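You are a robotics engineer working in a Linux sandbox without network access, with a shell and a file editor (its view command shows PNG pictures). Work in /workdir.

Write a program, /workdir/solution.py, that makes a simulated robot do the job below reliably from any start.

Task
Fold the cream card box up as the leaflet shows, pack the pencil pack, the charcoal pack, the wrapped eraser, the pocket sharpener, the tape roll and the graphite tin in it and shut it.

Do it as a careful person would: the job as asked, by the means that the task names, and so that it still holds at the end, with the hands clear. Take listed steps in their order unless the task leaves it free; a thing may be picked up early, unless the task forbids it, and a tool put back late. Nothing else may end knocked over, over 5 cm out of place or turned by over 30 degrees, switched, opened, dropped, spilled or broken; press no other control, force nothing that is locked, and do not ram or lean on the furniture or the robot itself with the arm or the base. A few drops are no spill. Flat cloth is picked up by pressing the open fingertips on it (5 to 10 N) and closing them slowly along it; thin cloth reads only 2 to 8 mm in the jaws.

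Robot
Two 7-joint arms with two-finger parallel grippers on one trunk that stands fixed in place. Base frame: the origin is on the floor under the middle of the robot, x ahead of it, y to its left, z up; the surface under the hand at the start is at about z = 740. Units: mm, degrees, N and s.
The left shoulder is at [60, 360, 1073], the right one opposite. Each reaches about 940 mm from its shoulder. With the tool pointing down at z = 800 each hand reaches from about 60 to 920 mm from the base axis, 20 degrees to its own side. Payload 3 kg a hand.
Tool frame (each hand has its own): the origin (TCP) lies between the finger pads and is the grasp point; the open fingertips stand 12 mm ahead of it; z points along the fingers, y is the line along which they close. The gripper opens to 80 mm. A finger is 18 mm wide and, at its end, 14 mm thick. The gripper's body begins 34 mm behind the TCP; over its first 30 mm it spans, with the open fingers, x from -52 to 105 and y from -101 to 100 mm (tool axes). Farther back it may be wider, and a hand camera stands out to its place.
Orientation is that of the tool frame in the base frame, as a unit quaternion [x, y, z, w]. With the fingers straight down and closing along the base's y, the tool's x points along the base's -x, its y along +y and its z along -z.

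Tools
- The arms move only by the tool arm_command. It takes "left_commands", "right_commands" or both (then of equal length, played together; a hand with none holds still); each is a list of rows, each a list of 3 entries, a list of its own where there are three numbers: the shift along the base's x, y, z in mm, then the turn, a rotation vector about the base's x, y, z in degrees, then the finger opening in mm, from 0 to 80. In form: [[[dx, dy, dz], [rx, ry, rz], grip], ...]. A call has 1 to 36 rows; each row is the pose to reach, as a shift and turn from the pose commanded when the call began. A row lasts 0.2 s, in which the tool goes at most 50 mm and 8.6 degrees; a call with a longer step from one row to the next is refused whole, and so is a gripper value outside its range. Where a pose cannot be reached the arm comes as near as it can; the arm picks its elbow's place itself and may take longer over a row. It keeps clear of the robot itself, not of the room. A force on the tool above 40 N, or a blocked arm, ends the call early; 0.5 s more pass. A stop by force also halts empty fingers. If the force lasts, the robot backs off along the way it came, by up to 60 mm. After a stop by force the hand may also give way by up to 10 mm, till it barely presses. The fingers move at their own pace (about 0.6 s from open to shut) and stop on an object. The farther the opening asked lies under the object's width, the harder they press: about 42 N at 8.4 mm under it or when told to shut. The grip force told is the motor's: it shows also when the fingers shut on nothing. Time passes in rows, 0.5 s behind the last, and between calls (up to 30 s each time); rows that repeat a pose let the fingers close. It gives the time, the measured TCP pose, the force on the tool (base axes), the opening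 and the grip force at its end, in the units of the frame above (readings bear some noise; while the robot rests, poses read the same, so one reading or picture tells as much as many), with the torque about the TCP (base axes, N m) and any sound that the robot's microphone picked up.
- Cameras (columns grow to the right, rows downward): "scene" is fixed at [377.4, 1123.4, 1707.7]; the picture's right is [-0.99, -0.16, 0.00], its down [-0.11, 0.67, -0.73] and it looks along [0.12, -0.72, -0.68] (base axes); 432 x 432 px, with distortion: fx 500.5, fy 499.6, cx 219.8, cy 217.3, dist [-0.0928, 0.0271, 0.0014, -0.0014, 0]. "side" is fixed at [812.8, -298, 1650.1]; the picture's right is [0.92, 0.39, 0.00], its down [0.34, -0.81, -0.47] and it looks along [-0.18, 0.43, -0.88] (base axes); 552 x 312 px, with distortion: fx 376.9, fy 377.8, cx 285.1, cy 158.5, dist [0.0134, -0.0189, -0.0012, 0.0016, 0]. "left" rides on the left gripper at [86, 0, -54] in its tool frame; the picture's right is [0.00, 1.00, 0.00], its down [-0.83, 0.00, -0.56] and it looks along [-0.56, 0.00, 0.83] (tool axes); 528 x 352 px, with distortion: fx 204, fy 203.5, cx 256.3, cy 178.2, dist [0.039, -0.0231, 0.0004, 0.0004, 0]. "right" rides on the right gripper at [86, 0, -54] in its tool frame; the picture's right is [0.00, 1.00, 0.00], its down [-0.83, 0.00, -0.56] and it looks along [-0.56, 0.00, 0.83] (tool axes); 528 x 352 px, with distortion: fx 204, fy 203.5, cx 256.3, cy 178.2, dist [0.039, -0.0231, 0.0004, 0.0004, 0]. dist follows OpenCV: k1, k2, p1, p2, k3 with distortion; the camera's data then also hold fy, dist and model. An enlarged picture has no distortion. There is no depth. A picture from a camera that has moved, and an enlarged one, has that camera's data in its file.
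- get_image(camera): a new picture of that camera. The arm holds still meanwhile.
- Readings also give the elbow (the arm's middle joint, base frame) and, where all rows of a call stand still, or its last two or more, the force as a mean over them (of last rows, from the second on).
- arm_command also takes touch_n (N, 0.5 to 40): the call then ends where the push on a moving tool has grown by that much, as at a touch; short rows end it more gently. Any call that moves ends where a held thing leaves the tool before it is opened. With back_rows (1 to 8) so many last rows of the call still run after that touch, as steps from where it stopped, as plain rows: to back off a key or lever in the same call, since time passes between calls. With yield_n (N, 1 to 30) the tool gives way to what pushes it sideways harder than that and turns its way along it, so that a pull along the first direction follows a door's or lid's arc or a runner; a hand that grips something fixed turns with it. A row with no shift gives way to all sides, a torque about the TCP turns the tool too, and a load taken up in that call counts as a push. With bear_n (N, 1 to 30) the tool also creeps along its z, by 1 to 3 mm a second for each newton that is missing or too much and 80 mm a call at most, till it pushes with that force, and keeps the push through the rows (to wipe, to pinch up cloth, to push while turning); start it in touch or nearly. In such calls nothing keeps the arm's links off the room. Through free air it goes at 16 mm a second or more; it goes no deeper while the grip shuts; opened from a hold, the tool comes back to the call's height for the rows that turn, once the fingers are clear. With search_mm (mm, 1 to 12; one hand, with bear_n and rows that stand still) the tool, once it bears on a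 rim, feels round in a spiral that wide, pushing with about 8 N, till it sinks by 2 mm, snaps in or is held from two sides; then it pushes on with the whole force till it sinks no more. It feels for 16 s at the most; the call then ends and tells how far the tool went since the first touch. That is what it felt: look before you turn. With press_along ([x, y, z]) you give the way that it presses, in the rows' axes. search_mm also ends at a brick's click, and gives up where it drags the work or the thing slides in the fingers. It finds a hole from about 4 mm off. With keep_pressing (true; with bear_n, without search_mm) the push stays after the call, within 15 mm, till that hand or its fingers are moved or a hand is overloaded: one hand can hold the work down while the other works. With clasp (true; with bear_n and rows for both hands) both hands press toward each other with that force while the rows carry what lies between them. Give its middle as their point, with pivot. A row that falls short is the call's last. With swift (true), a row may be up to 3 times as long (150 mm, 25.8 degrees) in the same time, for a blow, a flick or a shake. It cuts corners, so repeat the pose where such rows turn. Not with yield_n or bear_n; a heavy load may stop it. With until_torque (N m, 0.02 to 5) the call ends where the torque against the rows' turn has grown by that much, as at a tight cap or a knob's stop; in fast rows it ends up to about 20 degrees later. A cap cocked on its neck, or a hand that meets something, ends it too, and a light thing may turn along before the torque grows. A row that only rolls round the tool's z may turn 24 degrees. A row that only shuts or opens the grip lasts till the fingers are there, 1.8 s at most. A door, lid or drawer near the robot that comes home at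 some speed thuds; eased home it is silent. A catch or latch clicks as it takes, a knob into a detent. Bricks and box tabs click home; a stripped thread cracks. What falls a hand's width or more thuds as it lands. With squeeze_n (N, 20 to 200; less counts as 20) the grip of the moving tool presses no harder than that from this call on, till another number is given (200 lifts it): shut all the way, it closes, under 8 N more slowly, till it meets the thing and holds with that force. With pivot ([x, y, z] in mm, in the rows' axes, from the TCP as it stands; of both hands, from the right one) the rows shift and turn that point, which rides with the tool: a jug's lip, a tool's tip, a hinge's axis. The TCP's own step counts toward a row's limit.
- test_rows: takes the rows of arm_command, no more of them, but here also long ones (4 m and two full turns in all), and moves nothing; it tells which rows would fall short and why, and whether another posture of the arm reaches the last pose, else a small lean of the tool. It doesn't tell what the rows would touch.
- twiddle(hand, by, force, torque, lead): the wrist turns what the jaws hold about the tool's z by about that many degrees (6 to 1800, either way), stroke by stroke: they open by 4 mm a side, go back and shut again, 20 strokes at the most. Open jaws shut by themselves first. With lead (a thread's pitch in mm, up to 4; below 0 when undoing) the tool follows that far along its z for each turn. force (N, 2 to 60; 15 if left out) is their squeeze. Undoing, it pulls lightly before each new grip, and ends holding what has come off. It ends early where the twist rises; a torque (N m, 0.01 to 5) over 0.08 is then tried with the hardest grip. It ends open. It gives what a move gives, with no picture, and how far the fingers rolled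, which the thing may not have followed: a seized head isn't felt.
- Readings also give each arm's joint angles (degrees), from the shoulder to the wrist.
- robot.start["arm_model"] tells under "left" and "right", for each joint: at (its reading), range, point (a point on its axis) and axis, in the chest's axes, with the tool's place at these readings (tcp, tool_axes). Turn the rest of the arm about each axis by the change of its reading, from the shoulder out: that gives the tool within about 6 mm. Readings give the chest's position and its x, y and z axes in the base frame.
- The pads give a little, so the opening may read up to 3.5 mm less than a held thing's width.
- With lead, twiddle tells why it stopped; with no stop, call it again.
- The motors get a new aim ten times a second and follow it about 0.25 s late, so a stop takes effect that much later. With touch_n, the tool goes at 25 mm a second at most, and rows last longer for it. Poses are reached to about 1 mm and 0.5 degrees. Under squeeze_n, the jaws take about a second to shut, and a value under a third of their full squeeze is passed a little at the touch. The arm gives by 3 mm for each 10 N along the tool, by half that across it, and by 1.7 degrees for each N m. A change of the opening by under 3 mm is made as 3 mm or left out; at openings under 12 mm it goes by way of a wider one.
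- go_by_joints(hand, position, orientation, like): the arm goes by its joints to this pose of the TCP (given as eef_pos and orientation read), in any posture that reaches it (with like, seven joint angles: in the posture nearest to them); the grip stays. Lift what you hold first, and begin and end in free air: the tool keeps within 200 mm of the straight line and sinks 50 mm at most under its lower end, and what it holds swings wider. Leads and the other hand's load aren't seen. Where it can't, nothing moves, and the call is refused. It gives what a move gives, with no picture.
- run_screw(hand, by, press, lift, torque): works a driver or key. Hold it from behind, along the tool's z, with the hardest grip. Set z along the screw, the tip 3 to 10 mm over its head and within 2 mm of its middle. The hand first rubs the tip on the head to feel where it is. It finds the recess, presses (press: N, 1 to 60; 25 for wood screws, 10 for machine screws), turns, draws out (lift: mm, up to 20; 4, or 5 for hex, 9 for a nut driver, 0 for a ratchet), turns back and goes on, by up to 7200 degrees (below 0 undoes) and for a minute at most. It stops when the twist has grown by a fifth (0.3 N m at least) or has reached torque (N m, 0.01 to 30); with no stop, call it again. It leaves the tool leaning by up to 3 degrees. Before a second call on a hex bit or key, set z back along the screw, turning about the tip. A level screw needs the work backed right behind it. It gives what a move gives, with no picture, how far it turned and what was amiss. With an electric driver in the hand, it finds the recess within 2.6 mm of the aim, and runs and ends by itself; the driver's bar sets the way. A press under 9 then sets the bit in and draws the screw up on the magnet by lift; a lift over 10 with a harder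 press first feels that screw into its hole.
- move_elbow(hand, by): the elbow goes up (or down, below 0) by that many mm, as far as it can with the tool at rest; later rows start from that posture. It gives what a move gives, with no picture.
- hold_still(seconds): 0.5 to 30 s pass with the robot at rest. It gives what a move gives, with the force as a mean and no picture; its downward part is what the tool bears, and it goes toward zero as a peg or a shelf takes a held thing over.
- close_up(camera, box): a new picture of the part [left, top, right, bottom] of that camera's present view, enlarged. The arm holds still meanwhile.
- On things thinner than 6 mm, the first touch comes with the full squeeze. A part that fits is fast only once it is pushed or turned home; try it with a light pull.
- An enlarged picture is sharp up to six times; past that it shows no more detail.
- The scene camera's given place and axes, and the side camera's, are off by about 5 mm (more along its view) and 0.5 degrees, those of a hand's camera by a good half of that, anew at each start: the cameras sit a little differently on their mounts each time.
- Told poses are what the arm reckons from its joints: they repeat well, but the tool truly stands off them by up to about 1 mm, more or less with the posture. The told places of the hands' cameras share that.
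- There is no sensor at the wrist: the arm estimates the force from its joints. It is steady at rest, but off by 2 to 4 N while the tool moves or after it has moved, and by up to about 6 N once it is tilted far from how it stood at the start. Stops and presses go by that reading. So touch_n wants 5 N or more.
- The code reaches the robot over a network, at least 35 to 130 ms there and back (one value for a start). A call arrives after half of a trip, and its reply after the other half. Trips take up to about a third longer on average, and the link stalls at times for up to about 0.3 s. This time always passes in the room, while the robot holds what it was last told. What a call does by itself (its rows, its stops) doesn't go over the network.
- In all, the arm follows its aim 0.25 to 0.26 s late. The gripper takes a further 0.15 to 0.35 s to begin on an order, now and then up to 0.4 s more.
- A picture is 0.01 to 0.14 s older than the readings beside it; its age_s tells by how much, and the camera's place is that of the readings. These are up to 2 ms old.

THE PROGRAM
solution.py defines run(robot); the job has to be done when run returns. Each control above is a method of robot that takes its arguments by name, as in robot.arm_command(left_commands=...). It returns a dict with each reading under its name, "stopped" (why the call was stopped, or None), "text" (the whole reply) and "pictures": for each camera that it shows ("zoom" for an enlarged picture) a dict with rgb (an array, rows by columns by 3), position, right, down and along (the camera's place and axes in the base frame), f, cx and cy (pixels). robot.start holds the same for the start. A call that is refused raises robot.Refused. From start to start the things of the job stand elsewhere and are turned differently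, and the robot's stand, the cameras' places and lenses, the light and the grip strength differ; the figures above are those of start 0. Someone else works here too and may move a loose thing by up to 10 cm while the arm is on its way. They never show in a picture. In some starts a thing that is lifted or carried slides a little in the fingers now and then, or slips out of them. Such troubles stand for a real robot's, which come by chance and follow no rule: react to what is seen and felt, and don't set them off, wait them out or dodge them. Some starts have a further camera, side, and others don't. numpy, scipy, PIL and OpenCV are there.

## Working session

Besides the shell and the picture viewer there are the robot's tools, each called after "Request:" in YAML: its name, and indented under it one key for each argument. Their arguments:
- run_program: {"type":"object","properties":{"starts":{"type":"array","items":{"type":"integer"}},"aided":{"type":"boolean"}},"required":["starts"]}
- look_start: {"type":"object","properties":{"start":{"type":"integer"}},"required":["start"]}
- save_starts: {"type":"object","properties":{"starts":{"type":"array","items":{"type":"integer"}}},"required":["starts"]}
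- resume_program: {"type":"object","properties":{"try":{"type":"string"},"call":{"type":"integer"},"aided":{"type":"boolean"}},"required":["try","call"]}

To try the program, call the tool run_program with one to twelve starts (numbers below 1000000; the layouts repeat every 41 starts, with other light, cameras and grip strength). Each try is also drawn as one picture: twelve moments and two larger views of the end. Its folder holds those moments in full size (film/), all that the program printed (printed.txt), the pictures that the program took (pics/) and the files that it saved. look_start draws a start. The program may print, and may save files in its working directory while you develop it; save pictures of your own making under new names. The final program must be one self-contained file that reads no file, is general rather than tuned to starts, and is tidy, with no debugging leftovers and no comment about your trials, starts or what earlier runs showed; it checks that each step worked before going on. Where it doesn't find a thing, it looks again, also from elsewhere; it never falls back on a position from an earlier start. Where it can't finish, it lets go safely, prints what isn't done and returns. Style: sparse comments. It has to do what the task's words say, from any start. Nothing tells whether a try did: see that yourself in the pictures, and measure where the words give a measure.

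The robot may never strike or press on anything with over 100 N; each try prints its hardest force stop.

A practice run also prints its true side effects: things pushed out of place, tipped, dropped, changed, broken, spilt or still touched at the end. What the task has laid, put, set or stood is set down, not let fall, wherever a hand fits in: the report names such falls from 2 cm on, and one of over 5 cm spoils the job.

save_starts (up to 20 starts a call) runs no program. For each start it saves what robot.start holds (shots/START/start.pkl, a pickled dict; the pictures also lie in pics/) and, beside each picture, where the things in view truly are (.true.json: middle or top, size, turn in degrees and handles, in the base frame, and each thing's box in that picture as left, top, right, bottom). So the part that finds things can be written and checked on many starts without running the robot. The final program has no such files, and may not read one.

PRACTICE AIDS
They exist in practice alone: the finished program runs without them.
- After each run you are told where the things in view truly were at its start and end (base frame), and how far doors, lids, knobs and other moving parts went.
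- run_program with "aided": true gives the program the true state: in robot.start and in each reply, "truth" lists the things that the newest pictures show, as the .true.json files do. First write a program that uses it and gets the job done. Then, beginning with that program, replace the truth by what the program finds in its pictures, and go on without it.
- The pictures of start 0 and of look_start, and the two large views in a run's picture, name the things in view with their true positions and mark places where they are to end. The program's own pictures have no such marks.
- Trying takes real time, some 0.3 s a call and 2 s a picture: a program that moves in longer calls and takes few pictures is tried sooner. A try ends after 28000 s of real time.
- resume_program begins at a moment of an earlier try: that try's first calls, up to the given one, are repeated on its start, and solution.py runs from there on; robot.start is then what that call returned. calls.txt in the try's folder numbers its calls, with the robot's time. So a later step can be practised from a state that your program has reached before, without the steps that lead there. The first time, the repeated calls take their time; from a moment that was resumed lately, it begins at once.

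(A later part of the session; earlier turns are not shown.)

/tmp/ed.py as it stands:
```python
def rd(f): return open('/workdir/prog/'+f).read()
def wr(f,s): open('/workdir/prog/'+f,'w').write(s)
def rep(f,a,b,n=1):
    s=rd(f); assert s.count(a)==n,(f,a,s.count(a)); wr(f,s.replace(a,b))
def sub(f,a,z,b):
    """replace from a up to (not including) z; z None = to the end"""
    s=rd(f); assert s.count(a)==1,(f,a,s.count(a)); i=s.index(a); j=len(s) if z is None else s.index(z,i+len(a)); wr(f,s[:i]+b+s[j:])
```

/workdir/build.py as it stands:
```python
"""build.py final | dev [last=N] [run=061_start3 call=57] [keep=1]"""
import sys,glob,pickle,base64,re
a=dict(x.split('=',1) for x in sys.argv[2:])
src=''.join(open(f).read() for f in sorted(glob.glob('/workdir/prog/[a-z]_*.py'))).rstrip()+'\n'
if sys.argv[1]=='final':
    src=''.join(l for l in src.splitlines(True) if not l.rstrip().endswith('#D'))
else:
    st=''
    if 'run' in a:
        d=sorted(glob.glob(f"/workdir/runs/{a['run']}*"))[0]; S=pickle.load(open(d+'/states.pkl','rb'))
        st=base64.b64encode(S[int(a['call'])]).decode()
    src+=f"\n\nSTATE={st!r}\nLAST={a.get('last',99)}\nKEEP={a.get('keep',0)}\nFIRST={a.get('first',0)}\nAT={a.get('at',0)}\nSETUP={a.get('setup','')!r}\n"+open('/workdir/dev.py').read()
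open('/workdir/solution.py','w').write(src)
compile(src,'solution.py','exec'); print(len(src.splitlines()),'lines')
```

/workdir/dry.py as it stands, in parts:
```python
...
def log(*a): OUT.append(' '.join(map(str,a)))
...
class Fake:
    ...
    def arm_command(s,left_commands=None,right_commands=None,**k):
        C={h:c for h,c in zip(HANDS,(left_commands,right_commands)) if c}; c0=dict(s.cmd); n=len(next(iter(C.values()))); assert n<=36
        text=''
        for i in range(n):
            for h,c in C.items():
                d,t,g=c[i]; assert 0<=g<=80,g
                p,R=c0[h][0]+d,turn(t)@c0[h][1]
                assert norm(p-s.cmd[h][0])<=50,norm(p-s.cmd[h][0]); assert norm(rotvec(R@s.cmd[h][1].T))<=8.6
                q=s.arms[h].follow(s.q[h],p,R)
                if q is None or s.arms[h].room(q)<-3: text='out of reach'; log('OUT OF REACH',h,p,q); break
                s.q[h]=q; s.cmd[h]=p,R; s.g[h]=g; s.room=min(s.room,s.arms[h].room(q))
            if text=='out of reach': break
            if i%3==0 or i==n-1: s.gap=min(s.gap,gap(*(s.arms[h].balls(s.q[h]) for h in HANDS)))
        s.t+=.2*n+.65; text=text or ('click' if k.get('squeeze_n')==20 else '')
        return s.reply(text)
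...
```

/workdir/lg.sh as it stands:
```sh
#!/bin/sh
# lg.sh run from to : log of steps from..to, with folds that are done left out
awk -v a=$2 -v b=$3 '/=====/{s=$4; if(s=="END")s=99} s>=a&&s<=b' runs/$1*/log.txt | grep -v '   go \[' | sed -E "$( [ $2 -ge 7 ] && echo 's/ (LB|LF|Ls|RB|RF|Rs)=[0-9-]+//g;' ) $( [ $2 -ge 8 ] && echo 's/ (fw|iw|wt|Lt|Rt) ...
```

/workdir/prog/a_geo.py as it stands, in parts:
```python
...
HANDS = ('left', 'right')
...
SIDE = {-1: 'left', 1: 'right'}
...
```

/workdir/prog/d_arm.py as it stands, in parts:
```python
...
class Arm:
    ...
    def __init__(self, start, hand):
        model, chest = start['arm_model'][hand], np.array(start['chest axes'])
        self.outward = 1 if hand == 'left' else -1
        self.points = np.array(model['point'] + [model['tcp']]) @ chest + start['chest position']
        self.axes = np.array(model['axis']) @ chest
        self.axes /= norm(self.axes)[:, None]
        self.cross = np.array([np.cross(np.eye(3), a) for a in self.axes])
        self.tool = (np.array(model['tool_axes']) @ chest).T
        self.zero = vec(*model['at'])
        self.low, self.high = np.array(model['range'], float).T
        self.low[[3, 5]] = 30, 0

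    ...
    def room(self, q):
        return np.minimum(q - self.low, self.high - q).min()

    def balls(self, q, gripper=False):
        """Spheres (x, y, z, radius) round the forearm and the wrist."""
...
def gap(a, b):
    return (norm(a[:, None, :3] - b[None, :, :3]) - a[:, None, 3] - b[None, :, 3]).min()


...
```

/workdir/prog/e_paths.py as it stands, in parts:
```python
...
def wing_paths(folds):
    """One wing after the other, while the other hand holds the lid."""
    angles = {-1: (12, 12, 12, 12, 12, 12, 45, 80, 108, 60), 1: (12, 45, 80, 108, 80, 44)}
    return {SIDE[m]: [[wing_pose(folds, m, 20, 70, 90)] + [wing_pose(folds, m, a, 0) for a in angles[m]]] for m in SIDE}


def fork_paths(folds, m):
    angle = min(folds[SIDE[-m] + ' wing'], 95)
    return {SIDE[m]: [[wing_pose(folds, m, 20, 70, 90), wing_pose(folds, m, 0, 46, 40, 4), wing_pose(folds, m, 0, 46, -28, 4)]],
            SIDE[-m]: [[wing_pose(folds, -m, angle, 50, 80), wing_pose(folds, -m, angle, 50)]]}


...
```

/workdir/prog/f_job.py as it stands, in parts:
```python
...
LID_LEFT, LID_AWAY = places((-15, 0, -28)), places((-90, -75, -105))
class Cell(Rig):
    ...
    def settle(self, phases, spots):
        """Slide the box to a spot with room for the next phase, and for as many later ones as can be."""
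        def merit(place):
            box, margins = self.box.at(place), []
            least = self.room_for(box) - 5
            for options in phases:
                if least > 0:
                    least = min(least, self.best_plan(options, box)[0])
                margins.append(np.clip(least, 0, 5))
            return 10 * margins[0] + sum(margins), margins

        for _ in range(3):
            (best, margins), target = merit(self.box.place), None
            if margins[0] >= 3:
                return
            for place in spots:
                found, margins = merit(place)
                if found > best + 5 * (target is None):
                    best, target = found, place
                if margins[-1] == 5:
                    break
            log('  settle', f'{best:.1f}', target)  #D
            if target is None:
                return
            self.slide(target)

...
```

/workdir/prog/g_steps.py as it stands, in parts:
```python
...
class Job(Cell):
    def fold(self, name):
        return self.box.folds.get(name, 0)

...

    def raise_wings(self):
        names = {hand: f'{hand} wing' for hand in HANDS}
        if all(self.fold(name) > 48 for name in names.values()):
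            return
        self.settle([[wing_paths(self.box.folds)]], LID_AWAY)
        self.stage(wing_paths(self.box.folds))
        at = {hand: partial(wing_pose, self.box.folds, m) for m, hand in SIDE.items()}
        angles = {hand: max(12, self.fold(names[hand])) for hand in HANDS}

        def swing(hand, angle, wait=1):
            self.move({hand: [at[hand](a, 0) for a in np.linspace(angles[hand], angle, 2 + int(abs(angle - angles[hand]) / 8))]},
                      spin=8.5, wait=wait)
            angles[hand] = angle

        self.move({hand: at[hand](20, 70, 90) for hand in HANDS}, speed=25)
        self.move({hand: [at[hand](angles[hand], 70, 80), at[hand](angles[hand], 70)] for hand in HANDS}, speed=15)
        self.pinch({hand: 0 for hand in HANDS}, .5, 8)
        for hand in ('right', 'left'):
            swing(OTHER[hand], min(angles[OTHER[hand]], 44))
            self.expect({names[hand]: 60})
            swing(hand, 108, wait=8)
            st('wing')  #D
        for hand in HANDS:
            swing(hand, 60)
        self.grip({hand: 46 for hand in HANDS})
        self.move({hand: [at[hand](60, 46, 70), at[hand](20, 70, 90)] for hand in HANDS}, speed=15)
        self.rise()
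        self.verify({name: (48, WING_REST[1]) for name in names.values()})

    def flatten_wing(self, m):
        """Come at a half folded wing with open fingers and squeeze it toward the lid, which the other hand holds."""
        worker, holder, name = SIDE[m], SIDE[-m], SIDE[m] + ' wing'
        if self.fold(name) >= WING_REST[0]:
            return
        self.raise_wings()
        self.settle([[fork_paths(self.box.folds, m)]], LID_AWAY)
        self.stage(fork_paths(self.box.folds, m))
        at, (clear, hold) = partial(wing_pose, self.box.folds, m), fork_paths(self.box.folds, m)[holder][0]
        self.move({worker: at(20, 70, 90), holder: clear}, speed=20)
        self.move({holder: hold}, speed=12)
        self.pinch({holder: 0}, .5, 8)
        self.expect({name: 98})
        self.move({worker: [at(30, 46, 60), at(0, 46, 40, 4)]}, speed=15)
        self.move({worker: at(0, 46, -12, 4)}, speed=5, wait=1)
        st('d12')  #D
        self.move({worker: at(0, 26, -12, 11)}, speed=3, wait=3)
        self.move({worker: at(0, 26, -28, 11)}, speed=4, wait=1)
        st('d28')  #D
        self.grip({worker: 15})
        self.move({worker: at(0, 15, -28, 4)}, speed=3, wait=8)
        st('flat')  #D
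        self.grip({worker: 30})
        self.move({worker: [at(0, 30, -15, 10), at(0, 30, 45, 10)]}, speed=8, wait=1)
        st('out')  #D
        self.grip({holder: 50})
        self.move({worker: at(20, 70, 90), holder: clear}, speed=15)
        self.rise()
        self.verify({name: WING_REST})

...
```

```bash
cd /workdir; cat > /tmp/e2.py <<'EOF'
exec(open('/tmp/ed.py').read())
D,E,F,G='d_arm.py','e_paths.py','f_job.py','g_steps.py'
rep(D,'''        return np.minimum(q - self.low, self.high - q).min()
''','''        """Degrees left to the joints' limits and to where the elbow would swing round over the shoulder."""
        return min(np.minimum(q - self.low, self.high - q).min(), q[1] + 40 - abs(q[2]) / 2)
''')
rep(D,"self.low[[3, 5]] = 30, 0","self.low[[3, 5]], self.high[3] = (30, 0), 170")
rep(G,"        self.settle([[wing_paths(self.box.folds)]], LID_AWAY)\n","        self.settle([[wing_paths(self.box.folds)]] + self.fork_phases(SIDE), LID_AWAY)\n")
rep(G,"        self.settle([[fork_paths(self.box.folds, m)]], LID_AWAY)\n","        self.settle(self.fork_phases([m]), LID_AWAY)\n")
rep(G,"    def raise_wings(self):",'''    def fork_phases(self, sides):
        return [[fork_paths({**self.box.folds, SIDE[-m] + ' wing': max(self.fold(SIDE[-m] + ' wing'), 78 + 18 * m)}, m)]
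                for m in sides]

    def raise_wings(self):''')
EOF
python3 /tmp/e2.py; python3 - <<'EOF'
s=open('/workdir/dry.py').read()
s=s.replace("s.gap=min(s.gap,gap(*(s.arms[h].balls(s.q[h]) for h in HANDS)))","""
                g_=gap(*(s.arms[h].balls(s.q[h]) for h in HANDS)); s.gap=min(s.gap,g_)
                if g_<7: log('  GAP',f'{g_:.0f}',sys._getframe(3).f_code.co_name,sys._getframe(3).f_lineno,sys._getframe(4).f_lineno,list(C),*[s.cmd[h][0].round() for h in HANDS])""")
s=s.replace("if q is None or s.arms[h].room(q)<-3:","if q is None or s.arms[h].room(q)<-5:")
open('/workdir/dry.py','w').write(s)
EOF
export OMP_NUM_THREADS=1; python3 dry.py -v 4 7 35 19 10 9 > /tmp/dv.txt; grep -E "edge|GAP|OUT" /tmp/dv.txt | cut -c1-170
```

```text
4 edge 282 t 796 cpu 15 >520,200,-15 >520,200,0 [13:r1g186] >520,200,-90 >520,200,-15 
7 edge 422 t 773 cpu 15 >560,200,-15 >520,200,-90 >520,200,0 
35 edge 422 t 787 cpu 16 >520,200,-90 >560,200,-15 >520,200,-90 >520,200,0 
19 edge 217 t 805 cpu 16 >440,200,-105 >520,200,-15 >480,200,-90 >520,200,-15 
10 edge 287 t 784 cpu 14 [2:r15g5] >520,200,-15 >480,200,-90 >520,200,-15 
  GAP 5 lift 39 56 ['left'] [499. 242. 769.] [368. 209. 741.]
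  GAP 5 lift 39 56 ['left'] [498. 241. 771.] [368. 209. 741.]
  GAP 5 lift 39 56 ['left'] [498. 241. 771.] [368. 209. 741.]
  GAP 5 lift 39 56 ['left'] [498. 241. 771.] [368. 209. 741.]
9 edge 252 t 770 cpu 14 [3:r25g6] >520,200,-15 >520,200,-90 >520,200,-15 
  GAP 6 rise 129 114 ['left', 'right'] [537. 225. 882.] [318. 169. 882.]
```

```bash
cd /workdir; cat > /tmp/e2.py <<'EOF'
exec(open('/tmp/ed.py').read())
D,E,F,G='d_arm.py','e_paths.py','f_job.py','g_steps.py'
rep(F,"margins.append(np.clip(least, 0, 5))","margins.append(np.clip(least / (1 + self.attempt), 0, 5))")
rep(F,'''and for as many later ones as can be."""''','''and for as many later ones as can be.

        Each further attempt at a step asks for more room.
        """''')
EOF
python3 /tmp/e2.py; python3 build.py dev keep=1
```

```text
1907 lines
```

Request:
run_program:
  starts: [10,16,8,35,19,24]
  aided: true

```text
start 10: the program ran to its end; ended at 897 s after 479 calls; force stops 0; side effects: none; picture: runs/063_start10/film.png
truly, at the start (base frame, mm): cream card box middle [423.0, 220.0, 741.0], turned 16.0 degrees; pencil pack middle [544.0, -135.0, 753.0], turned 10.0 degrees; cream card box inside top [422.0, 222.0, 743.0], turned 16.0 degrees; charcoal pack middle [545.0, -198.0, 753.0], turned 10.0 degrees; wrapped eraser middle [519.0, -265.0, 753.0], turned 10.0 degrees; pocket sharpener middle [613.0, -248.0, 755.0], turned 10.0 degrees; tape roll middle [531.0, -328.0, 754.0], turned 10.0 degrees; graphite tin middle [625.0, -311.0, 754.0], turned 10.0 degrees; goods tray middle [561.0, -229.0, 746.0], turned 10.0 degrees; cream card box right front ear middle [572.0, 157.0, 741.0], turned to -0.0 degrees (shut 90.0, open 0.0); cream card box inner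 wall middle [466.0, 73.0, 741.0], turned to -0.0 degrees (shut 90.0, open 0.0); cream card box wall top middle [459.0, 98.0, 741.0], turned to -0.0 degrees (shut 90.0, open 0.0); cream card box front wall middle [451.0, 124.0, 741.0], turned to -0.0 degrees (shut 90.0, open 0.0); cream card box right side middle [543.0, 255.0, 741.0], turned to 0.0 degrees (shut 90.0, open 0.0); box leaflet middle [894.0, 239.0, 873.0], turned -86.0 degrees; cream card box right back ear middle [514.0, 351.0, 741.0], turned to 0.0 degrees (shut 90.0, open 0.0)
truly, at the end (base frame, mm): cream card box middle [514.0, 195.0, 741.0], turned -14.0 degrees; pencil pack middle [525.0, 233.0, 751.0], turned -14.0 degrees; cream card box inside top [514.0, 196.0, 743.0], turned -14.0 degrees; charcoal pack middle [526.0, 232.0, 768.0], turned -15.0 degrees; wrapped eraser middle [467.0, 157.0, 751.0], turned -16.0 degrees; pocket sharpener middle [541.0, 146.0, 753.0], turned -13.0 degrees; tape roll middle [476.0, 199.0, 752.0], turned -13.0 degrees; graphite tin middle [550.0, 181.0, 752.0], turned -14.0 degrees; cream card box wall top middle [495.0, 124.0, 789.0], turned to 79.9 degrees (shut 90.0, open 0.0); cream card box front wall middle [495.0, 120.0, 765.0], turned to 89.5 degrees (shut 90.0, open 0.0); cream card box inner wall middle [496.0, 127.0, 767.0], turned to 99.1 degrees (shut 90.0, open 0.0); cream card box lid flap middle [497.0, 132.0, 763.0], turned to 84.8 degrees (shut 90.0, open 0.0); cream card box right front ear middle [566.0, 106.0, 765.0], turned to 89.6 degrees (shut 90.0, open 0.0); cream card box left front ear middle [425.0, 142.0, 765.0], turned to 89.6 degrees (shut 90.0, open 0.0); cream card box back wall middle [533.0, 270.0, 765.0], turned to 87.5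 degrees (shut 90.0, open 0.0); cream card box right back ear middle [605.0, 247.0, 765.0], turned to 89.4 degrees (shut 90.0, open 0.0)
truly, parts that move: cream card box right front ear turns from 90 (shut) to 0 (open) degrees: -0 at the start, -62.6 to 151.7 on the way, 89.6 at the end; cream card box inner wall turns from 90 (shut) to 0 (open) degrees: -0 at the start, -0 to 109.1 on the way, 99.1 at the end; cream card box wall top turns from 90 (shut) to 0 (open) degrees: -0 at the start, -0 to 97.7 on the way, 79.9 at the end; cream card box front wall turns from 90 (shut) to 0 (open) degrees: -0 at the start, -1.5 to 90.5 on the way, 89.5 at the end; cream card box right side turns from 90 (shut) to 0 (open) degrees: 0 at the start, 0 to 157.5 on the way, 89.5 at the end; cream card box right back ear turns from 90 (shut) to 0 (open) degrees: 0 at the start, -66.3 to 147.2 on the way, 89.4 at the end; cream card box back wall turns from 90 (shut) to 0 (open) degrees: -0 at the start, -0.6 to 90.6 on the way, 87.5 at the end; cream card box right lid wing turns from 90 (shut) to 0 (open) degrees: 0 at the start, 0 to 159.5 on the way, 91.5 at the end

start 16: the program ran to its end; ended at 981 s after 530 calls; force stops 0; side effects: none; picture: runs/063_start16/film.png
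truly, at the start (base frame, mm): cream card box middle [649.0, 295.0, 741.0], turned -163.0 degrees; pencil pack middle [515.0, -85.0, 753.0], turned 8.0 degrees; cream card box inside top [650.0, 293.0, 743.0], turned -163.0 degrees; charcoal pack middle [513.0, -147.0, 753.0], turned 8.0 degrees; wrapped eraser middle [483.0, -213.0, 753.0], turned 8.0 degrees; pocket sharpener middle [578.0, -200.0, 755.0], turned 8.0 degrees; tape roll middle [491.0, -276.0, 754.0], turned 8.0 degrees; graphite tin middle [587.0, -264.0, 754.0], turned 8.0 degrees; cream card box right back ear middle [559.0, 163.0, 741.0], turned to 0.0 degrees (shut 90.0, open 0.0); cream card box right side middle [529.0, 258.0, 741.0], turned to 0.0 degrees (shut 90.0, open 0.0); cream card box right lid wing middle [598.0, 71.0, 741.0], turned to 0.0 degrees (shut 90.0, open 0.0); cream card box back wall middle [679.0, 199.0, 741.0], turned to -0.0 degrees (shut 90.0, open 0.0); goods tray middle [527.0, -179.0, 746.0], turned 8.0 degrees; cream card box lid middle [707.0, 108.0, 741.0], turned to 0.0 degrees (shut 90.0, open 0.0); cream card box right front ear middle [499.0, 356.0, 741.0], turned to -0.0 degrees (shut 90.0, open 0.0); cream card box lid flap middle [734.0, 22.0, 741.0], turned to 0.0 degrees (shut 90.0, open 0.0)
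truly, at the end (base frame, mm): cream card box middle [518.0, 197.0, 741.0], turned -14.0 degrees; pencil pack middle [527.0, 234.0, 751.0], turned -14.0 degrees; cream card box inside top [518.0, 199.0, 743.0], turned -14.0 degrees; charcoal pack middle [527.0, 234.0, 768.0], turned -14.0 degrees; wrapped eraser middle [470.0, 162.0, 751.0], turned -12.0 degrees; pocket sharpener middle [541.0, 149.0, 753.0], turned -16.0 degrees; tape roll middle [479.0, 205.0, 752.0], turned -12.0 degrees; graphite tin middle [551.0, 185.0, 752.0], turned -15.0 degrees; cream card box wall top middle [499.0, 126.0, 789.0], turned to 79.1 degrees (shut 90.0, open 0.0); cream card box front wall middle [498.0, 123.0, 765.0], turned to 89.5 degrees (shut 90.0, open 0.0); cream card box inner wall middle [500.0, 130.0, 767.0], turned to 99.8 degrees (shut 90.0, open 0.0); cream card box lid flap middle [501.0, 134.0, 764.0], turned to 85.0 degrees (shut 90.0, open 0.0); cream card box right front ear middle [569.0, 108.0, 765.0], turned to 89.6 degrees (shut 90.0, open 0.0); cream card box left front ear middle [429.0, 144.0, 765.0], turned to 89.6 degrees (shut 90.0, open 0.0); cream card box back wall middle [537.0, 272.0, 765.0], turned to 87.5 degrees (shut 90.0, open 0.0); cream card box left back ear middle [463.0, 287.0, 765.0], turned to 89.4 degrees (shut 90.0, open 0.0)
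truly, parts that move: cream card box right back ear turns from 90 (shut) to 0 (open) degrees: 0 at the start, -65.7 to 147.3 on the way, 89.4 at the end; cream card box right side turns from 90 (shut) to 0 (open) degrees: 0 at the start, 0 to 157 on the way, 89.6 at the end; cream card box right lid wing turns from 90 (shut) to 0 (open) degrees: 0 at the start, 0 to 157.9 on the way, 90.9 at the end; cream card box back wall turns from 90 (shut) to 0 (open) degrees: -0 at the start, -2.2 to 90.6 on the way, 87.5 at the end; cream card box lid turns from 90 (shut) to 0 (open) degrees: 0 at the start, -1.4 to 94.7 on the way, 94.7 at the end; cream card box right front ear turns from 90 (shut) to 0 (open) degrees: -0 at the start, -61.9 to 151.5 on the way, 89.6 at the end; cream card box lid flap turns from 90 (shut) to 0 (open) degrees: 0 at the start, -0.3 to 111 on the way, 85 at the end; cream card box front wall turns from 90 (shut) to 0 (open) degrees: -0 at the start, -1.9 to 90.5 on the way, 89.5 at the end

start 8: the program ran to its end; ended at 962 s after 525 calls; force stops 1, the hardest at 43 N; side effects: none; picture: runs/063_start8/film.png
truly, at the start (base frame, mm): cream card box middle [538.0, 152.0, 741.0], turned -113.0 degrees; pencil pack middle [474.0, -327.0, 753.0], turned 56.0 degrees; cream card box inside top [540.0, 152.0, 743.0], turned -113.0 degrees; charcoal pack middle [519.0, -370.0, 753.0], turned 56.0 degrees; wrapped eraser middle [548.0, -436.0, 753.0], turned 56.0 degrees; pocket sharpener middle [602.0, -357.0, 755.0], turned 56.0 degrees; tape roll middle [601.0, -472.0, 754.0], turned 56.0 degrees; graphite tin middle [655.0, -393.0, 754.0], turned 56.0 degrees; cream card box right lid wing middle [675.0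, -32.0, 741.0], turned to 0.0 degrees (shut 90.0, open 0.0); cream card box right back ear middle [580.0, -2.0, 741.0], turned to 0.0 degrees (shut 90.0, open 0.0); cream card box lid middle [718.0, 75.0, 741.0], turned to 0.0 degrees (shut 90.0, open 0.0); cream card box back wall middle [630.0, 112.0, 741.0], turned to -0.0 degrees (shut 90.0, open 0.0); cream card box lid flap middle [801.0, 39.0, 741.0], turned to 0.0 degrees (shut 90.0, open 0.0); cream card box right side middle [489.0, 37.0, 741.0], turned to 0.0 degrees (shut 90.0, open 0.0); cream card box left lid wing middle [766.0, 179.0, 741.0], turned to 0.0 degrees (shut 90.0, open 0.0); goods tray middle [552.0, -380.0, 746.0], turned 56.0 degrees
truly, at the end (base frame, mm): cream card box middle [513.0, 195.0, 741.0], turned -14.0 degrees; pencil pack middle [521.0, 234.0, 751.0], turned -14.0 degrees; cream card box inside top [513.0, 197.0, 743.0], turned -14.0 degrees; charcoal pack middle [521.0, 234.0, 768.0], turned -15.0 degrees; wrapped eraser middle [466.0, 162.0, 751.0], turned -12.0 degrees; tape roll middle [474.0, 204.0, 752.0], turned -13.0 degrees; graphite tin middle [548.0, 183.0, 752.0], turned -17.0 degrees; cream card box wall top middle [495.0, 124.0, 789.0], turned to 79.2 degrees (shut 90.0, open 0.0); cream card box front wall middle [494.0, 121.0, 765.0], turned to 89.5 degrees (shut 90.0, open 0.0); cream card box inner wall middle [496.0, 128.0, 767.0], turned to 99.7 degrees (shut 90.0, open 0.0); cream card box lid flap middle [497.0, 132.0, 766.0], turned to 85.8 degrees (shut 90.0, open 0.0); cream card box left front ear middle [425.0, 142.0, 765.0], turned to 89.6 degrees (shut 90.0, open 0.0); cream card box back wall middle [532.0, 271.0, 765.0], turned to 87.4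 degrees (shut 90.0, open 0.0); cream card box right back ear middle [604.0, 248.0, 765.0], turned to 89.4 degrees (shut 90.0, open 0.0); cream card box left back ear middle [458.0, 285.0, 765.0], turned to 89.6 degrees (shut 90.0, open 0.0); cream card box lid middle [515.0, 202.0, 787.0], turned to 93.9 degrees (shut 90.0, open 0.0)
truly, parts that move: cream card box right lid wing turns from 90 (shut) to 0 (open) degrees: 0 at the start, 0 to 158.2 on the way, 91.3 at the end; cream card box right back ear turns from 90 (shut) to 0 (open) degrees: 0 at the start, -65.2 to 147.7 on the way, 89.4 at the end; cream card box lid turns from 90 (shut) to 0 (open) degrees: 0 at the start, -1.6 to 93.9 on the way, 93.9 at the end; cream card box back wall turns from 90 (shut) to 0 (open) degrees: -0 at the start, -3.1 to 90.6 on the way, 87.4 at the end; cream card box lid flap turns from 90 (shut) to 0 (open) degrees: 0 at the start, -0.1 to 112.4 on the way, 85.8 at the end; cream card box right side turns from 90 (shut) to 0 (open) degrees: 0 at the start, 0 to 156.6 on the way, 89.7 at the end; cream card box left lid wing turns from 90 (shut) to 0 (open) degrees: 0 at the start, 0 to 159.3 on the way, 89.5 at the end; cream card box left side turns from 90 (shut) to 0 (open) degrees: 0 at the start, 0 to 157.2 on the way, 88.9 at the end

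start 35: the program ran to its end; ended at 914 s after 488 calls; force stops 0; side effects: none; picture: runs/063_start35/film.png
truly, at the start (base frame, mm): cream card box middle [546.0, 207.0, 741.0], turned -102.0 degrees; pencil pack middle [739.0, -106.0, 753.0], turned -72.0 degrees; cream card box inside top [547.0, 206.0, 743.0], turned -102.0 degrees; charcoal pack middle [677.0, -116.0, 753.0], turned -72.0 degrees; wrapped eraser middle [607.0, -98.0, 753.0], turned -72.0 degrees; pocket sharpener middle [637.0, -190.0, 755.0], turned -72.0 degrees; tape roll middle [546.0, -118.0, 754.0], turned -72.0 degrees; graphite tin middle [576.0, -209.0, 754.0], turned -72.0 degrees; cream card box right side middle [520.0, 84.0, 741.0], turned to 0.0 degrees (shut 90.0, open 0.0); cream card box right front ear middle [419.0, 106.0, 741.0], turned to -0.0 degrees (shut 90.0, open 0.0); cream card box right back ear middle [617.0, 64.0, 741.0], turned to 0.0 degrees (shut 90.0, open 0.0); cream card box front wall middle [448.0, 228.0, 741.0], turned to -0.0 degrees (shut 90.0, open 0.0); cream card box back wall middle [644.0, 186.0, 741.0], turned to -0.0 degrees (shut 90.0, open 0.0); cream card box wall top middle [421.0, 233.0, 741.0], turned to -0.0 degrees (shut 90.0, open 0.0); cream card box inner wall middle [396.0, 239.0, 741.0], turned to -0.0 degrees (shut 90.0, open 0.0); goods tray middle [649.0, -135.0, 746.0], turned -72.0 degrees
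truly, at the end (base frame, mm): cream card box middle [516.0, 195.0, 741.0], turned 0.0 degrees; pencil pack middle [515.0, 234.0, 751.0], turned 0.0 degrees; cream card box inside top [516.0, 196.0, 743.0], turned 0.0 degrees; charcoal pack middle [519.0, 233.0, 768.0], turned 0.0 degrees; wrapped eraser middle [478.0, 157.0, 751.0], turned 0.0 degrees; pocket sharpener middle [552.0, 153.0, 753.0], turned -2.0 degrees; tape roll middle [481.0, 192.0, 752.0], turned -1.0 degrees; graphite tin middle [553.0, 194.0, 752.0], turned -7.0 degrees; cream card box wall top middle [516.0, 121.0, 789.0], turned to 79.5 degrees (shut 90.0, open 0.0); cream card box front wall middle [515.0, 118.0, 765.0], turned to 89.5 degrees (shut 90.0, open 0.0); cream card box inner wall middle [516.0, 125.0, 767.0], turned to 99.5 degrees (shut 90.0, open 0.0); cream card box lid flap middle [516.0, 130.0, 766.0], turned to 85.7 degrees (shut 90.0, open 0.0); cream card box right front ear middle [588.0, 121.0, 765.0], turned to 89.6 degrees (shut 90.0, open 0.0); cream card box left front ear middle [443.0, 122.0, 765.0], turned to 89.6 degrees (shut 90.0, open 0.0); cream card box back wall middle [516.0, 272.0, 765.0], turned to 87.4 degrees (shut 90.0, open 0.0); cream card box right back ear middle [591.0, 268.0, 765.0], turned to 89.4 degrees (shut 90.0, open 0.0)
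truly, parts that move: cream card box right side turns from 90 (shut) to 0 (open) degrees: 0 at the start, 0 to 157.1 on the way, 89.7 at the end; cream card box right front ear turns from 90 (shut) to 0 (open) degrees: -0 at the start, -63.2 to 151.4 on the way, 89.6 at the end; cream card box right back ear turns from 90 (shut) to 0 (open) degrees: 0 at the start, -65.8 to 147.6 on the way, 89.4 at the end; cream card box front wall turns from 90 (shut) to 0 (open) degrees: -0 at the start, -0.8 to 90.5 on the way, 89.5 at the end; cream card box back wall turns from 90 (shut) to 0 (open) degrees: -0 at the start, -1.1 to 90.6 on the way, 87.4 at the end; cream card box wall top turns from 90 (shut) to 0 (open) degrees: -0 at the start, -0 to 98 on the way, 79.5 at the end; cream card box inner wall turns from 90 (shut) to 0 (open) degrees: -0 at the start, -0 to 109.5 on the way, 99.5 at the end; cream card box left side turns from 90 (shut) to 0 (open) degrees: 0 at the start, 0 to 157.3 on the way, 90 at the end

start 19: the program ran to its end; ended at 599 s after 296 calls; force stops 4, the hardest at 55 N; side effects: set box is still touched; set box front is still touched; set box inner is still touched; picture: runs/063_start19/film.png
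truly, at the start (base frame, mm): cream card box middle [444.0, 122.0, 741.0], turned -31.0 degrees; pencil pack middle [591.0, -260.0, 753.0], turned -78.0 degrees; cream card box inside top [445.0, 124.0, 743.0], turned -31.0 degrees; charcoal pack middle [528.0, -262.0, 753.0], turned -78.0 degrees; wrapped eraser middle [461.0, -237.0, 753.0], turned -78.0 degrees; pocket sharpener middle [480.0, -331.0, 755.0], turned -78.0 degrees; tape roll middle [398.0, -250.0, 754.0], turned -78.0 degrees; graphite tin middle [418.0, -344.0, 754.0], turned -78.0 degrees; cream card box right side middle [552.0, 58.0, 741.0], turned to 0.0 degrees (shut 90.0, open 0.0); cream card box right front ear middle [499.0, -30.0, 741.0], turned to -0.0 degrees (shut 90.0, open 0.0); cream card box right back ear middle [602.0, 144.0, 741.0], turned to 0.0 degrees (shut 90.0, open 0.0); cream card box front wall middle [393.0, 36.0, 741.0], turned to -0.0 degrees (shut 90.0, open 0.0); goods tray middle [498.0, -279.0, 746.0], turned -78.0 degrees; cream card box wall top middle [379.0, 13.0, 741.0], turned to -0.0 degrees (shut 90.0, open 0.0); cream card box back wall middle [495.0, 208.0, 741.0], turned to -0.0 degrees (shut 90.0, open 0.0); cream card box inner wall middle [366.0, -10.0, 741.0], turned to -0.0 degrees (shut 90.0, open 0.0)
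truly, at the end (base frame, mm): cream card box middle [527.0, 203.0, 741.0], turned -14.0 degrees; pencil pack middle [591.0, -260.0, 753.0], turned -78.0 degrees; cream card box inside top [528.0, 205.0, 743.0], turned -14.0 degrees; charcoal pack middle [528.0, -262.0, 753.0], turned -78.0 degrees; wrapped eraser middle [461.0, -237.0, 753.0], turned -78.0 degrees; pocket sharpener middle [480.0, -331.0, 755.0], turned -78.0 degrees; tape roll middle [398.0, -250.0, 754.0], turned -78.0 degrees; graphite tin middle [418.0, -344.0, 754.0], turned -78.0 degrees; cream card box left back ear middle [472.0, 294.0, 765.0], turned to 86.0 degrees (shut 90.0, open 0.0); cream card box inner wall middle [516.0, 159.0, 788.0], turned to 6.7 degrees (shut 90.0, open 0.0); cream card box wall top middle [510.0, 133.0, 789.0], turned to 84.6 degrees (shut 90.0, open 0.0); cream card box back wall middle [551.0, 301.0, 742.0], turned to 0.0 degrees (shut 90.0, open 0.0); cream card box front wall middle [509.0, 129.0, 765.0], turned to 90.5 degrees (shut 90.0, open 0.0); cream card box right front ear middle [581.0, 115.0, 765.0], turned to 90.1 degrees (shut 90.0, open 0.0); cream card box right side middle [626.0, 179.0, 765.0], turned to 89.1 degrees (shut 90.0, open 0.0); cream card box left side middle [428.0, 228.0, 765.0], turned to 89.1 degrees (shut 90.0, open 0.0)
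truly, parts that move: cream card box right side turns from 90 (shut) to 0 (open) degrees: 0 at the start, 0 to 157.5 on the way, 89.1 at the end; cream card box right front ear turns from 90 (shut) to 0 (open) degrees: -0 at the start, -62.7 to 151.4 on the way, 90.1 at the end; cream card box right back ear turns from 90 (shut) to 0 (open) degrees: 0 at the start, -65.5 to 147.7 on the way, 84.1 at the end; cream card box front wall turns from 90 (shut) to 0 (open) degrees: -0 at the start, -1 to 90.6 on the way, 90.5 at the end; cream card box wall top turns from 90 (shut) to 0 (open) degrees: -0 at the start, -0 to 87.1 on the way, 84.6 at the end; cream card box back wall turns from 90 (shut) to 0 (open) degrees: -0 at the start, -1.6 to 0.2 on the way, 0 at the end; cream card box inner wall turns from 90 (shut) to 0 (open) degrees: -0 at the start, -0 to 10.5 on the way, 6.7 at the end; cream card box lid turns from 90 (shut) to 0 (open) degrees: 0 at the start, -0.1 to 1.3 on the way, -0 at the end
not done: roll the front wall over a move was stopped (stopped in row 26 (right hand): the force on the tool passed its limit at 41 N (the readings are from after the stop); the commanded pose is now the measured one)

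start 24: the program ran to its end; ended at 1050 s after 573 calls; force stops 1, the hardest at 40 N; side effects: none; picture: runs/063_start24/film.png
truly, at the start (base frame, mm): cream card box middle [650.0, 244.0, 741.0], turned -4.0 degrees; pencil pack middle [688.0, -135.0, 753.0], turned -103.0 degrees; cream card box inside top [650.0, 246.0, 743.0], turned -4.0 degrees; charcoal pack middle [630.0, -111.0, 753.0], turned -103.0 degrees; wrapped eraser middle [579.0, -61.0, 753.0], turned -103.0 degrees; pocket sharpener middle [558.0, -155.0, 755.0], turned -103.0 degrees; tape roll middle [516.0, -47.0, 754.0], turned -103.0 degrees; graphite tin middle [495.0, -141.0, 754.0], turned -103.0 degrees; cream card box left side middle [525.0, 253.0, 741.0], turned to 0.0 degrees (shut 90.0, open 0.0); cream card box left front ear middle [518.0, 151.0, 741.0], turned to -0.0 degrees (shut 90.0, open 0.0); cream card box left back ear middle [533.0, 353.0, 741.0], turned to 0.0 degrees (shut 90.0, open 0.0); goods tray middle [595.0, -114.0, 746.0], turned -103.0 degrees; cream card box front wall middle [643.0, 144.0, 741.0], turned to -0.0 degrees (shut 90.0, open 0.0); cream card box back wall middle [658.0, 344.0, 741.0], turned to -0.0 degrees (shut 90.0, open 0.0); cream card box wall top middle [641.0, 117.0, 741.0], turned to -0.0 degrees (shut 90.0, open 0.0); cream card box inner wall middle [639.0, 91.0, 741.0], turned to -0.0 degrees (shut 90.0, open 0.0)
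truly, at the end (base frame, mm): cream card box middle [514.0, 196.0, 741.0], turned -15.0 degrees; pencil pack middle [525.0, 233.0, 751.0], turned -15.0 degrees; cream card box inside top [515.0, 197.0, 743.0], turned -15.0 degrees; charcoal pack middle [526.0, 233.0, 768.0], turned -15.0 degrees; wrapped eraser middle [467.0, 166.0, 751.0], turned -14.0 degrees; pocket sharpener middle [537.0, 148.0, 753.0], turned -16.0 degrees; tape roll middle [477.0, 204.0, 752.0], turned -13.0 degrees; graphite tin middle [550.0, 186.0, 752.0], turned -16.0 degrees; cream card box wall top middle [496.0, 124.0, 789.0], turned to 79.6 degrees (shut 90.0, open 0.0); cream card box front wall middle [495.0, 121.0, 765.0], turned to 89.5 degrees (shut 90.0, open 0.0); cream card box inner wall middle [497.0, 128.0, 767.0], turned to 99.4 degrees (shut 90.0, open 0.0); cream card box lid flap middle [498.0, 133.0, 764.0], turned to 85.2 degrees (shut 90.0, open 0.0); cream card box right front ear middle [566.0, 106.0, 765.0], turned to 89.6 degrees (shut 90.0, open 0.0); cream card box left front ear middle [426.0, 143.0, 765.0], turned to 89.6 degrees (shut 90.0, open 0.0); cream card box back wall middle [534.0, 271.0, 765.0], turned to 87.5 degrees (shut 90.0, open 0.0); cream card box right back ear middle [606.0, 248.0, 765.0], turned to 89.4 degrees (shut 90.0, open 0.0)
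truly, parts that move: cream card box left side turns from 90 (shut) to 0 (open) degrees: 0 at the start, 0 to 157.1 on the way, 90 at the end; cream card box left front ear turns from 90 (shut) to 0 (open) degrees: -0 at the start, -62.2 to 151.6 on the way, 89.6 at the end; cream card box left back ear turns from 90 (shut) to 0 (open) degrees: 0 at the start, -66.3 to 150.6 on the way, 89.4 at the end; cream card box front wall turns from 90 (shut) to 0 (open) degrees: -0 at the start, -1.5 to 90.5 on the way, 89.5 at the end; cream card box back wall turns from 90 (shut) to 0 (open) degrees: -0 at the start, -1.3 to 90.6 on the way, 87.5 at the end; cream card box wall top turns from 90 (shut) to 0 (open) degrees: -0 at the start, -0 to 97.8 on the way, 79.6 at the end; cream card box inner wall turns from 90 (shut) to 0 (open) degrees: -0 at the start, -0 to 110 on the way, 99.4 at the end; cream card box left lid wing turns from 90 (shut) to 0 (open) degrees: 0 at the start, 0 to 159.4 on the way, 90.6 at the end
```

```bash
cd /workdir; for s in 10 16 8 35 24 19; do echo "--- $s"; awk '/=====/{step=$4} /TROUBLE|>> .*stopped|shove|not taken|GAVE|END/{print step": "$0}' runs/063_start$s/log.txt | cut -c1-190; done; ./lg.sh 063_start19 7 7 170 | head -40
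```

```text
--- 10
7: 203   374    >> arm_command stopped in row 32 (right hand): the held thing left the tool; the commanded pose is now the measured one
9: 249   450    >> arm_command stopped in row 12 (right hand): the force on the tool changed by as much as was asked; the commanded pose now lies on the row's line, as far along as the tool 
11: 283   507    >> arm_command stopped in row 15 (right hand): the force on the tool changed by as much as was asked; the commanded pose now lies on the row's line, as far along as the tool
17: 403   742    >> arm_command stopped in row 5 (left hand): the held thing left the tool; the commanded pose is now the measured one
18: 425   781    >> arm_command stopped in row 5 (right hand): the held thing left the tool; the commanded pose is now the measured one
END: 479   897 ===== END [514.5 194.6 -14.1] LB=84 LF=86 Ls=93 Lw=93 RB=86 RF=86 Rs=91 Rw=93 bw=85 flap=88 fw=90 iw=100 lid=95 wt=80 | box[-0.6  0.3]0.1/0 LF=90 RB=89 RF=90 bw=88 flap=85 fw=
--- 16
1:  14    20   shove [ -0. -50.   0.] [ 632.7  343.1 -162.7] -0.3
1:  31    51   shove [50.  0.  0.] [ 584.5  328.2 -162.8] 7.3
9: 293   538    >> arm_command stopped in row 12 (right hand): the force on the tool changed by as much as was asked; the commanded pose now lies on the row's line, as far along as the tool 
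17: 446   812    >> arm_command stopped in row 1 (left hand): the held thing left the tool; the commanded pose is now the measured one
18: 469   853    >> arm_command stopped in row 6 (right hand): the held thing left the tool; the commanded pose is now the measured one
18: 477   865 !! TROUBLE the right wing stands at 49 degrees
END: 530   981 ===== END [519.3 197.2 -14. ] LB=86 LF=86 Ls=92 Lw=94 RB=86 RF=87 Rs=92 Rw=94 bw=85 flap=88 fw=89 iw=100 lid=95 wt=81 | box[-1.2 -0.5]-0.0/0 LF=90 RB=89 RF=90 bw=88 flap=85 fw
--- 8
1:  32    51    >> arm_command stopped in row 8 (left hand): the force on the tool passed its limit at 43 N (the readings are from after the stop); the commanded pose is now the measured one
1:  32    51 !! TROUBLE a move was stopped (stopped in row 8 (left hand): the force on the tool passed its limit at 43 N (the readings are from after the stop); the commanded pose is now the
3: 143   261 !! TROUBLE the left back ear stands at 1 degrees
9: 284   519    >> arm_command stopped in row 10 (right hand): the force on the tool changed by as much as was asked; the commanded pose now lies on the row's line, as far along as the tool 
10: 302   553    >> arm_command stopped in row 15 (right hand): the force on the tool changed by as much as was asked; the commanded pose now lies on the row's line, as far along as the tool
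11: 327   588    >> arm_command stopped in row 15 (right hand): the force on the tool changed by as much as was asked; the commanded pose now lies on the row's line, as far along as the tool
17: 449   815    >> arm_command stopped in row 5 (left hand): the held thing left the tool; the commanded pose is now the measured one
18: 470   851    >> arm_command stopped in row 2 (right hand): the held thing left the tool; the commanded pose is now the measured one
END: 525   962 ===== END [514.2 195.1 -14. ] LB=88 LF=86 Ls=92 Lw=91 RB=91 RF=86 Rs=91 Rw=94 bw=85 flap=88 fw=89 iw=100 lid=95 wt=80 | box[-1.2 -0.4]-0.0/0 LF=90 RB=89 RF=90 bw=87 flap=86 fw
--- 35
9: 260   474    >> arm_command stopped in row 11 (right hand): the force on the tool changed by as much as was asked; the commanded pose now lies on the row's line, as far along as the tool 
17: 412   757    >> arm_command stopped in row 3 (left hand): the held thing left the tool; the commanded pose is now the measured one
18: 435   797    >> arm_command stopped in row 6 (right hand): the held thing left the tool; the commanded pose is now the measured one
END: 488   913 ===== END [518.  194.   -0.1] LB=86 LF=88 Ls=92 Lw=94 RB=87 RF=86 Rs=93 Rw=95 bw=86 flap=88 fw=89 iw=100 lid=95 wt=80 | box[-2.  1.]0.1/0 LF=90 RB=89 RF=90 bw=87 flap=86 fw=90
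--- 24
1:  14    19   shove [-50.   0.   0.] [600.4 247.   -4.3] 7.2
7: 251   474 !! TROUBLE the pad slipped off the edge
7: 278   530    >> arm_command stopped in row 33 (right hand): the held thing left the tool; the commanded pose is now the measured one
7: 281   533    >> arm_command stopped in row 7 (left hand): the force on the tool passed its limit at 40 N (the readings are from after the stop); the commanded pose is now the measured one
8: 320   596    >> arm_command stopped in row 15 (right hand): the force on the tool changed by as much as was asked; the commanded pose now lies on the row's line, as far along as the tool 
9: 337   621    >> arm_command stopped in row 12 (right hand): the force on the tool changed by as much as was asked; the commanded pose now lies on the row's line, as far along as the tool 
12: 396   710    >> arm_command stopped in row 15 (right hand): the force on the tool changed by as much as was asked; the commanded pose now lies on the row's line, as far along as the tool
18: 519   937    >> arm_command stopped in row 3 (right hand): the held thing left the tool; the commanded pose is now the measured one
END: 573  1050 ===== END [515.3 195.8 -14.4] LB=87 LF=85 Ls=93 Lw=94 RB=85 RF=85 Rs=89 Rw=93 bw=85 flap=88 fw=88 iw=100 lid=95 wt=81 | box[-1.3 -0.1]-0.6/0 LF=90 RB=89 RF=90 bw=88 flap=85 fw
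--- 19
7: 215   400    >> arm_command stopped in row 27 (right hand): the force on the tool passed its limit at 55 N (the readings are from after the stop); the commanded pose is now the measured o
7: 215   400 !! TROUBLE a move was stopped (stopped in row 27 (right hand): the force on the tool passed its limit at 55 N (the readings are from after the stop); the commanded pose is now t
7: 242   462    >> arm_command stopped in row 26 (right hand): the force on the tool passed its limit at 44 N (the readings are from after the stop); the commanded pose is now the measured o
7: 242   462 !! TROUBLE a move was stopped (stopped in row 26 (right hand): the force on the tool passed its limit at 44 N (the readings are from after the stop); the commanded pose is now t
7: 269   531    >> arm_command stopped in row 26 (right hand): the force on the tool passed its limit at 42 N (the readings are from after the stop); the commanded pose is now the measured o
7: 269   531 !! TROUBLE a move was stopped (stopped in row 26 (right hand): the force on the tool passed its limit at 42 N (the readings are from after the stop); the commanded pose is now t
7: 296   599    >> arm_command stopped in row 26 (right hand): the force on the tool passed its limit at 41 N (the readings are from after the stop); the commanded pose is now the measured o
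7: 296   599 !! TROUBLE a move was stopped (stopped in row 26 (right hand): the force on the tool passed its limit at 41 N (the readings are from after the stop); the commanded pose is now t
7: 296   599 GAVE UP a move was stopped (stopped in row 26 (right hand): the force on the tool passed its limit at 41 N (the readings are from after the stop); the commanded pose is now the 
193 348 ===== 7 roll the front wall over (real 518 cpu 29)
193 348 stage 7 [30 23 15 118 -8 37 -116] [-52 2 60 152 -10 22 2]
198 357 look [521.3 201.3 -14.4] [321 548] | box[-0.3 -0.4]0.4/0
202 364 press L[-45.7 85 4.2][-2.1 3 28.8]79 R[0.2 -143 132.4][-0.1 -1.2 -1.8]80 box[-0.3 -0.4]0.4/0
203 364 look [521 199.3 -14.5] [110.4 177] | box[-0.4 1.6]0.5/0
207 372 pre L[-45.8 84.8 4.2][-1.9 3.4 29.1]79 R[-0.4 -135.7 2][-1.5 -12 4]80 box[-0.3 -0.4]0.4/0
209 380 lifted L[-45.6 85 4.1][-2.1 3.7 29.5]79 R[-0.5 -84.7 83.8][2 -3.4 -0]80 box[-0.3 -0.4]0.4/0 fw=48 iw=10 wt=17
214 394 raised L[-45.6 84.7 4.1][-1.7 2.9 29.6]79 R[29.2 -105.2 86][0.9 -2.3 2.3]41 box[-0.3 -0.4]0.4/0 fw=87 iw=6 wt=13
215 400 >> arm_command stopped in row 27 (right hand): the force on the tool passed its limit at 55 N (the readings are from after the stop); the commanded pose is now th
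215 400 !! TROUBLE a move was stopped (stopped in row 27 (right hand): the force on the tool passed its limit at 55 N (the readings are from after the stop); the commande
215 400 L[-45 84.9 4.3][-1.2 0.5 3.1]80 R[30.2 -58.2 48][1.2 1.5 1]41 box[1.4 1.1]0.4/0 fw=90 iw=8 wt=86
227 417 over [521.6 201.8 -14.2] fw=53 iw=37 wt=12 [717.4 1088] | box[1.5 -0.4]0.2/0 fw=51 wt=47
227 417 stage 7 [30 20 15 118 -6 41 -118] [-35 -6 45 152 4 27 -7]
232 438 look [523.2 201.4 -14.1] fw=51 iw=39 wt=13 [402.2 621] | box[-0.1 -0.4]0.1/0 fw=51 wt=47
236 445 press L[-45.9 85 4.1][-3.3 2.5 28.5]79 R[-2.6 -143.1 164.5][-0.2 1.2 0.3]80 box[-0.1 -0.4]0.1/0 wt=47
237 445 look [522.7 199.9 -14.1] fw=53 iw=38 wt=12 [116.6 200] | box[0 1.2]0.1/0 wt=47
241 456 raised L[-45.8 84.8 4.1][-2.6 1.8 28.6]79 R[29.3 -105.6 85][0.2 -1.7 -0.8]42 box[-0.1 -0.4]0.1/0 fw=69 iw=1 wt=53
242 462 >> arm_command stopped in row 26 (right hand): the force on the tool passed its limit at 44 N (the readings are from after the stop); the commanded pose is now th
242 462 !! TROUBLE a move was stopped (stopped in row 26 (right hand): the force on the tool passed its limit at 44 N (the readings are from after the stop); the commande
242 462 L[-44.7 83.8 4.2][-0.4 -2.2 5.9]80 R[29.7 -55.7 50.3][-0.3 -1.2 4.4]40 box[0.9 -0.2]0.1/0 fw=90 iw=7 wt=84
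254 479 over [522.9 201.4 -14.1] fw=54 iw=37 wt=13 [727.6 1072] | box[1.2 -0.1]0.1/0 fw=52 wt=48
254 479 settle 25.6 None
254 479 stage 7 [30 20 15 117 -6 41 -118] [-35 -6 45 151 3 28 -7]
259 508 look [524.4 201.1 -14] fw=52 iw=38 wt=14 [389.4 618] | box[-0.3 -0.2]-0.0/0 fw=52 wt=48
263 515 press L[-45.4 85 3.9][-3.5 3 27]79 R[-2.6 -142.1 164.9][0.8 0.6 -0.5]80 box[-0.3 -0.2]-0.0/0 wt=48
264 515 look [524.1 199.5 -14] fw=53 iw=37 wt=14 [121.6 194] | box[-0.4 1.4]0.0/0 wt=48
268 525 raised L[-45.1 84.7 3.9][-2.9 2.3 26.6]79 R[29.3 -104.6 86.2][2.4 -1.7 -0.4]42 box[-0.3 -0.2]-0.0/0 fw=70 iw=1 wt=52
269 531 >> arm_command stopped in row 26 (right hand): the force on the tool passed its limit at 42 N (the readings are from after the stop); the commanded pose is now th
269 531 !! TROUBLE a move was stopped (stopped in row 26 (right hand): the force on the tool passed its limit at 42 N (the readings are from after the stop); the commande
269 531 L[-44.8 84.4 4.1][-2.7 -4.1 10.7]80 R[31.2 -55.6 47.4][1.8 0.2 2.1]53 box[1.1 2.2]-0.0/0 fw=90 iw=7 wt=87
281 548 over [525.1 203.9 -14] fw=54 iw=38 wt=14 [762.8 1072] | box[0.9 0.3]-0.0/0 fw=52 wt=49
281 548 settle 19.1 None
281 548 stage 7 [30 21 15 117 -6 41 -118] [-35 -5 45 151 3 27 -7]
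286 575 look [526.4 203.5 -13.8] fw=52 iw=39 wt=15 [387.4 609] | box[-0.5 0.4]-0.2/0 fw=52 wt=49
290 582 press L[-45.4 84.8 4][-2.1 2.7 29.2]79 R[-1.3 -143 164][-0.4 1.1 0.6]80 box[-0.5 0.4]-0.2/0 wt=49
291 582 look [525.8 202.1 -13.8] fw=53 iw=38 wt=15 [119.6 189] | box[-0.2 1.9]-0.2/0 wt=49
295 593 raised L[-45.3 84.4 3.9][-1.9 2.6 30.5]79 R[29.9 -105.4 85][2.1 -1.8 -0.5]42 box[-0.3 -0.6]-0.2/0 fw=69 wt=53
296 599 >> arm_command stopped in row 26 (right hand): the force on the tool passed its limit at 41 N (the readings are from after the stop); the commanded pose is now th
296 599 !! TROUBLE a move was stopped (stopped in row 26 (right hand): the force on the tool passed its limit at 41 N (the readings are from after the stop); the commande
296 599 L[-44.2 84.1 4.2][-1.5 -2.2 5.5]80 R[31.4 -55.1 49.8][2.2 -3.5 5.7]40 box[0.7 -0.3]-0.2/0 fw=91 iw=7 wt=85
```

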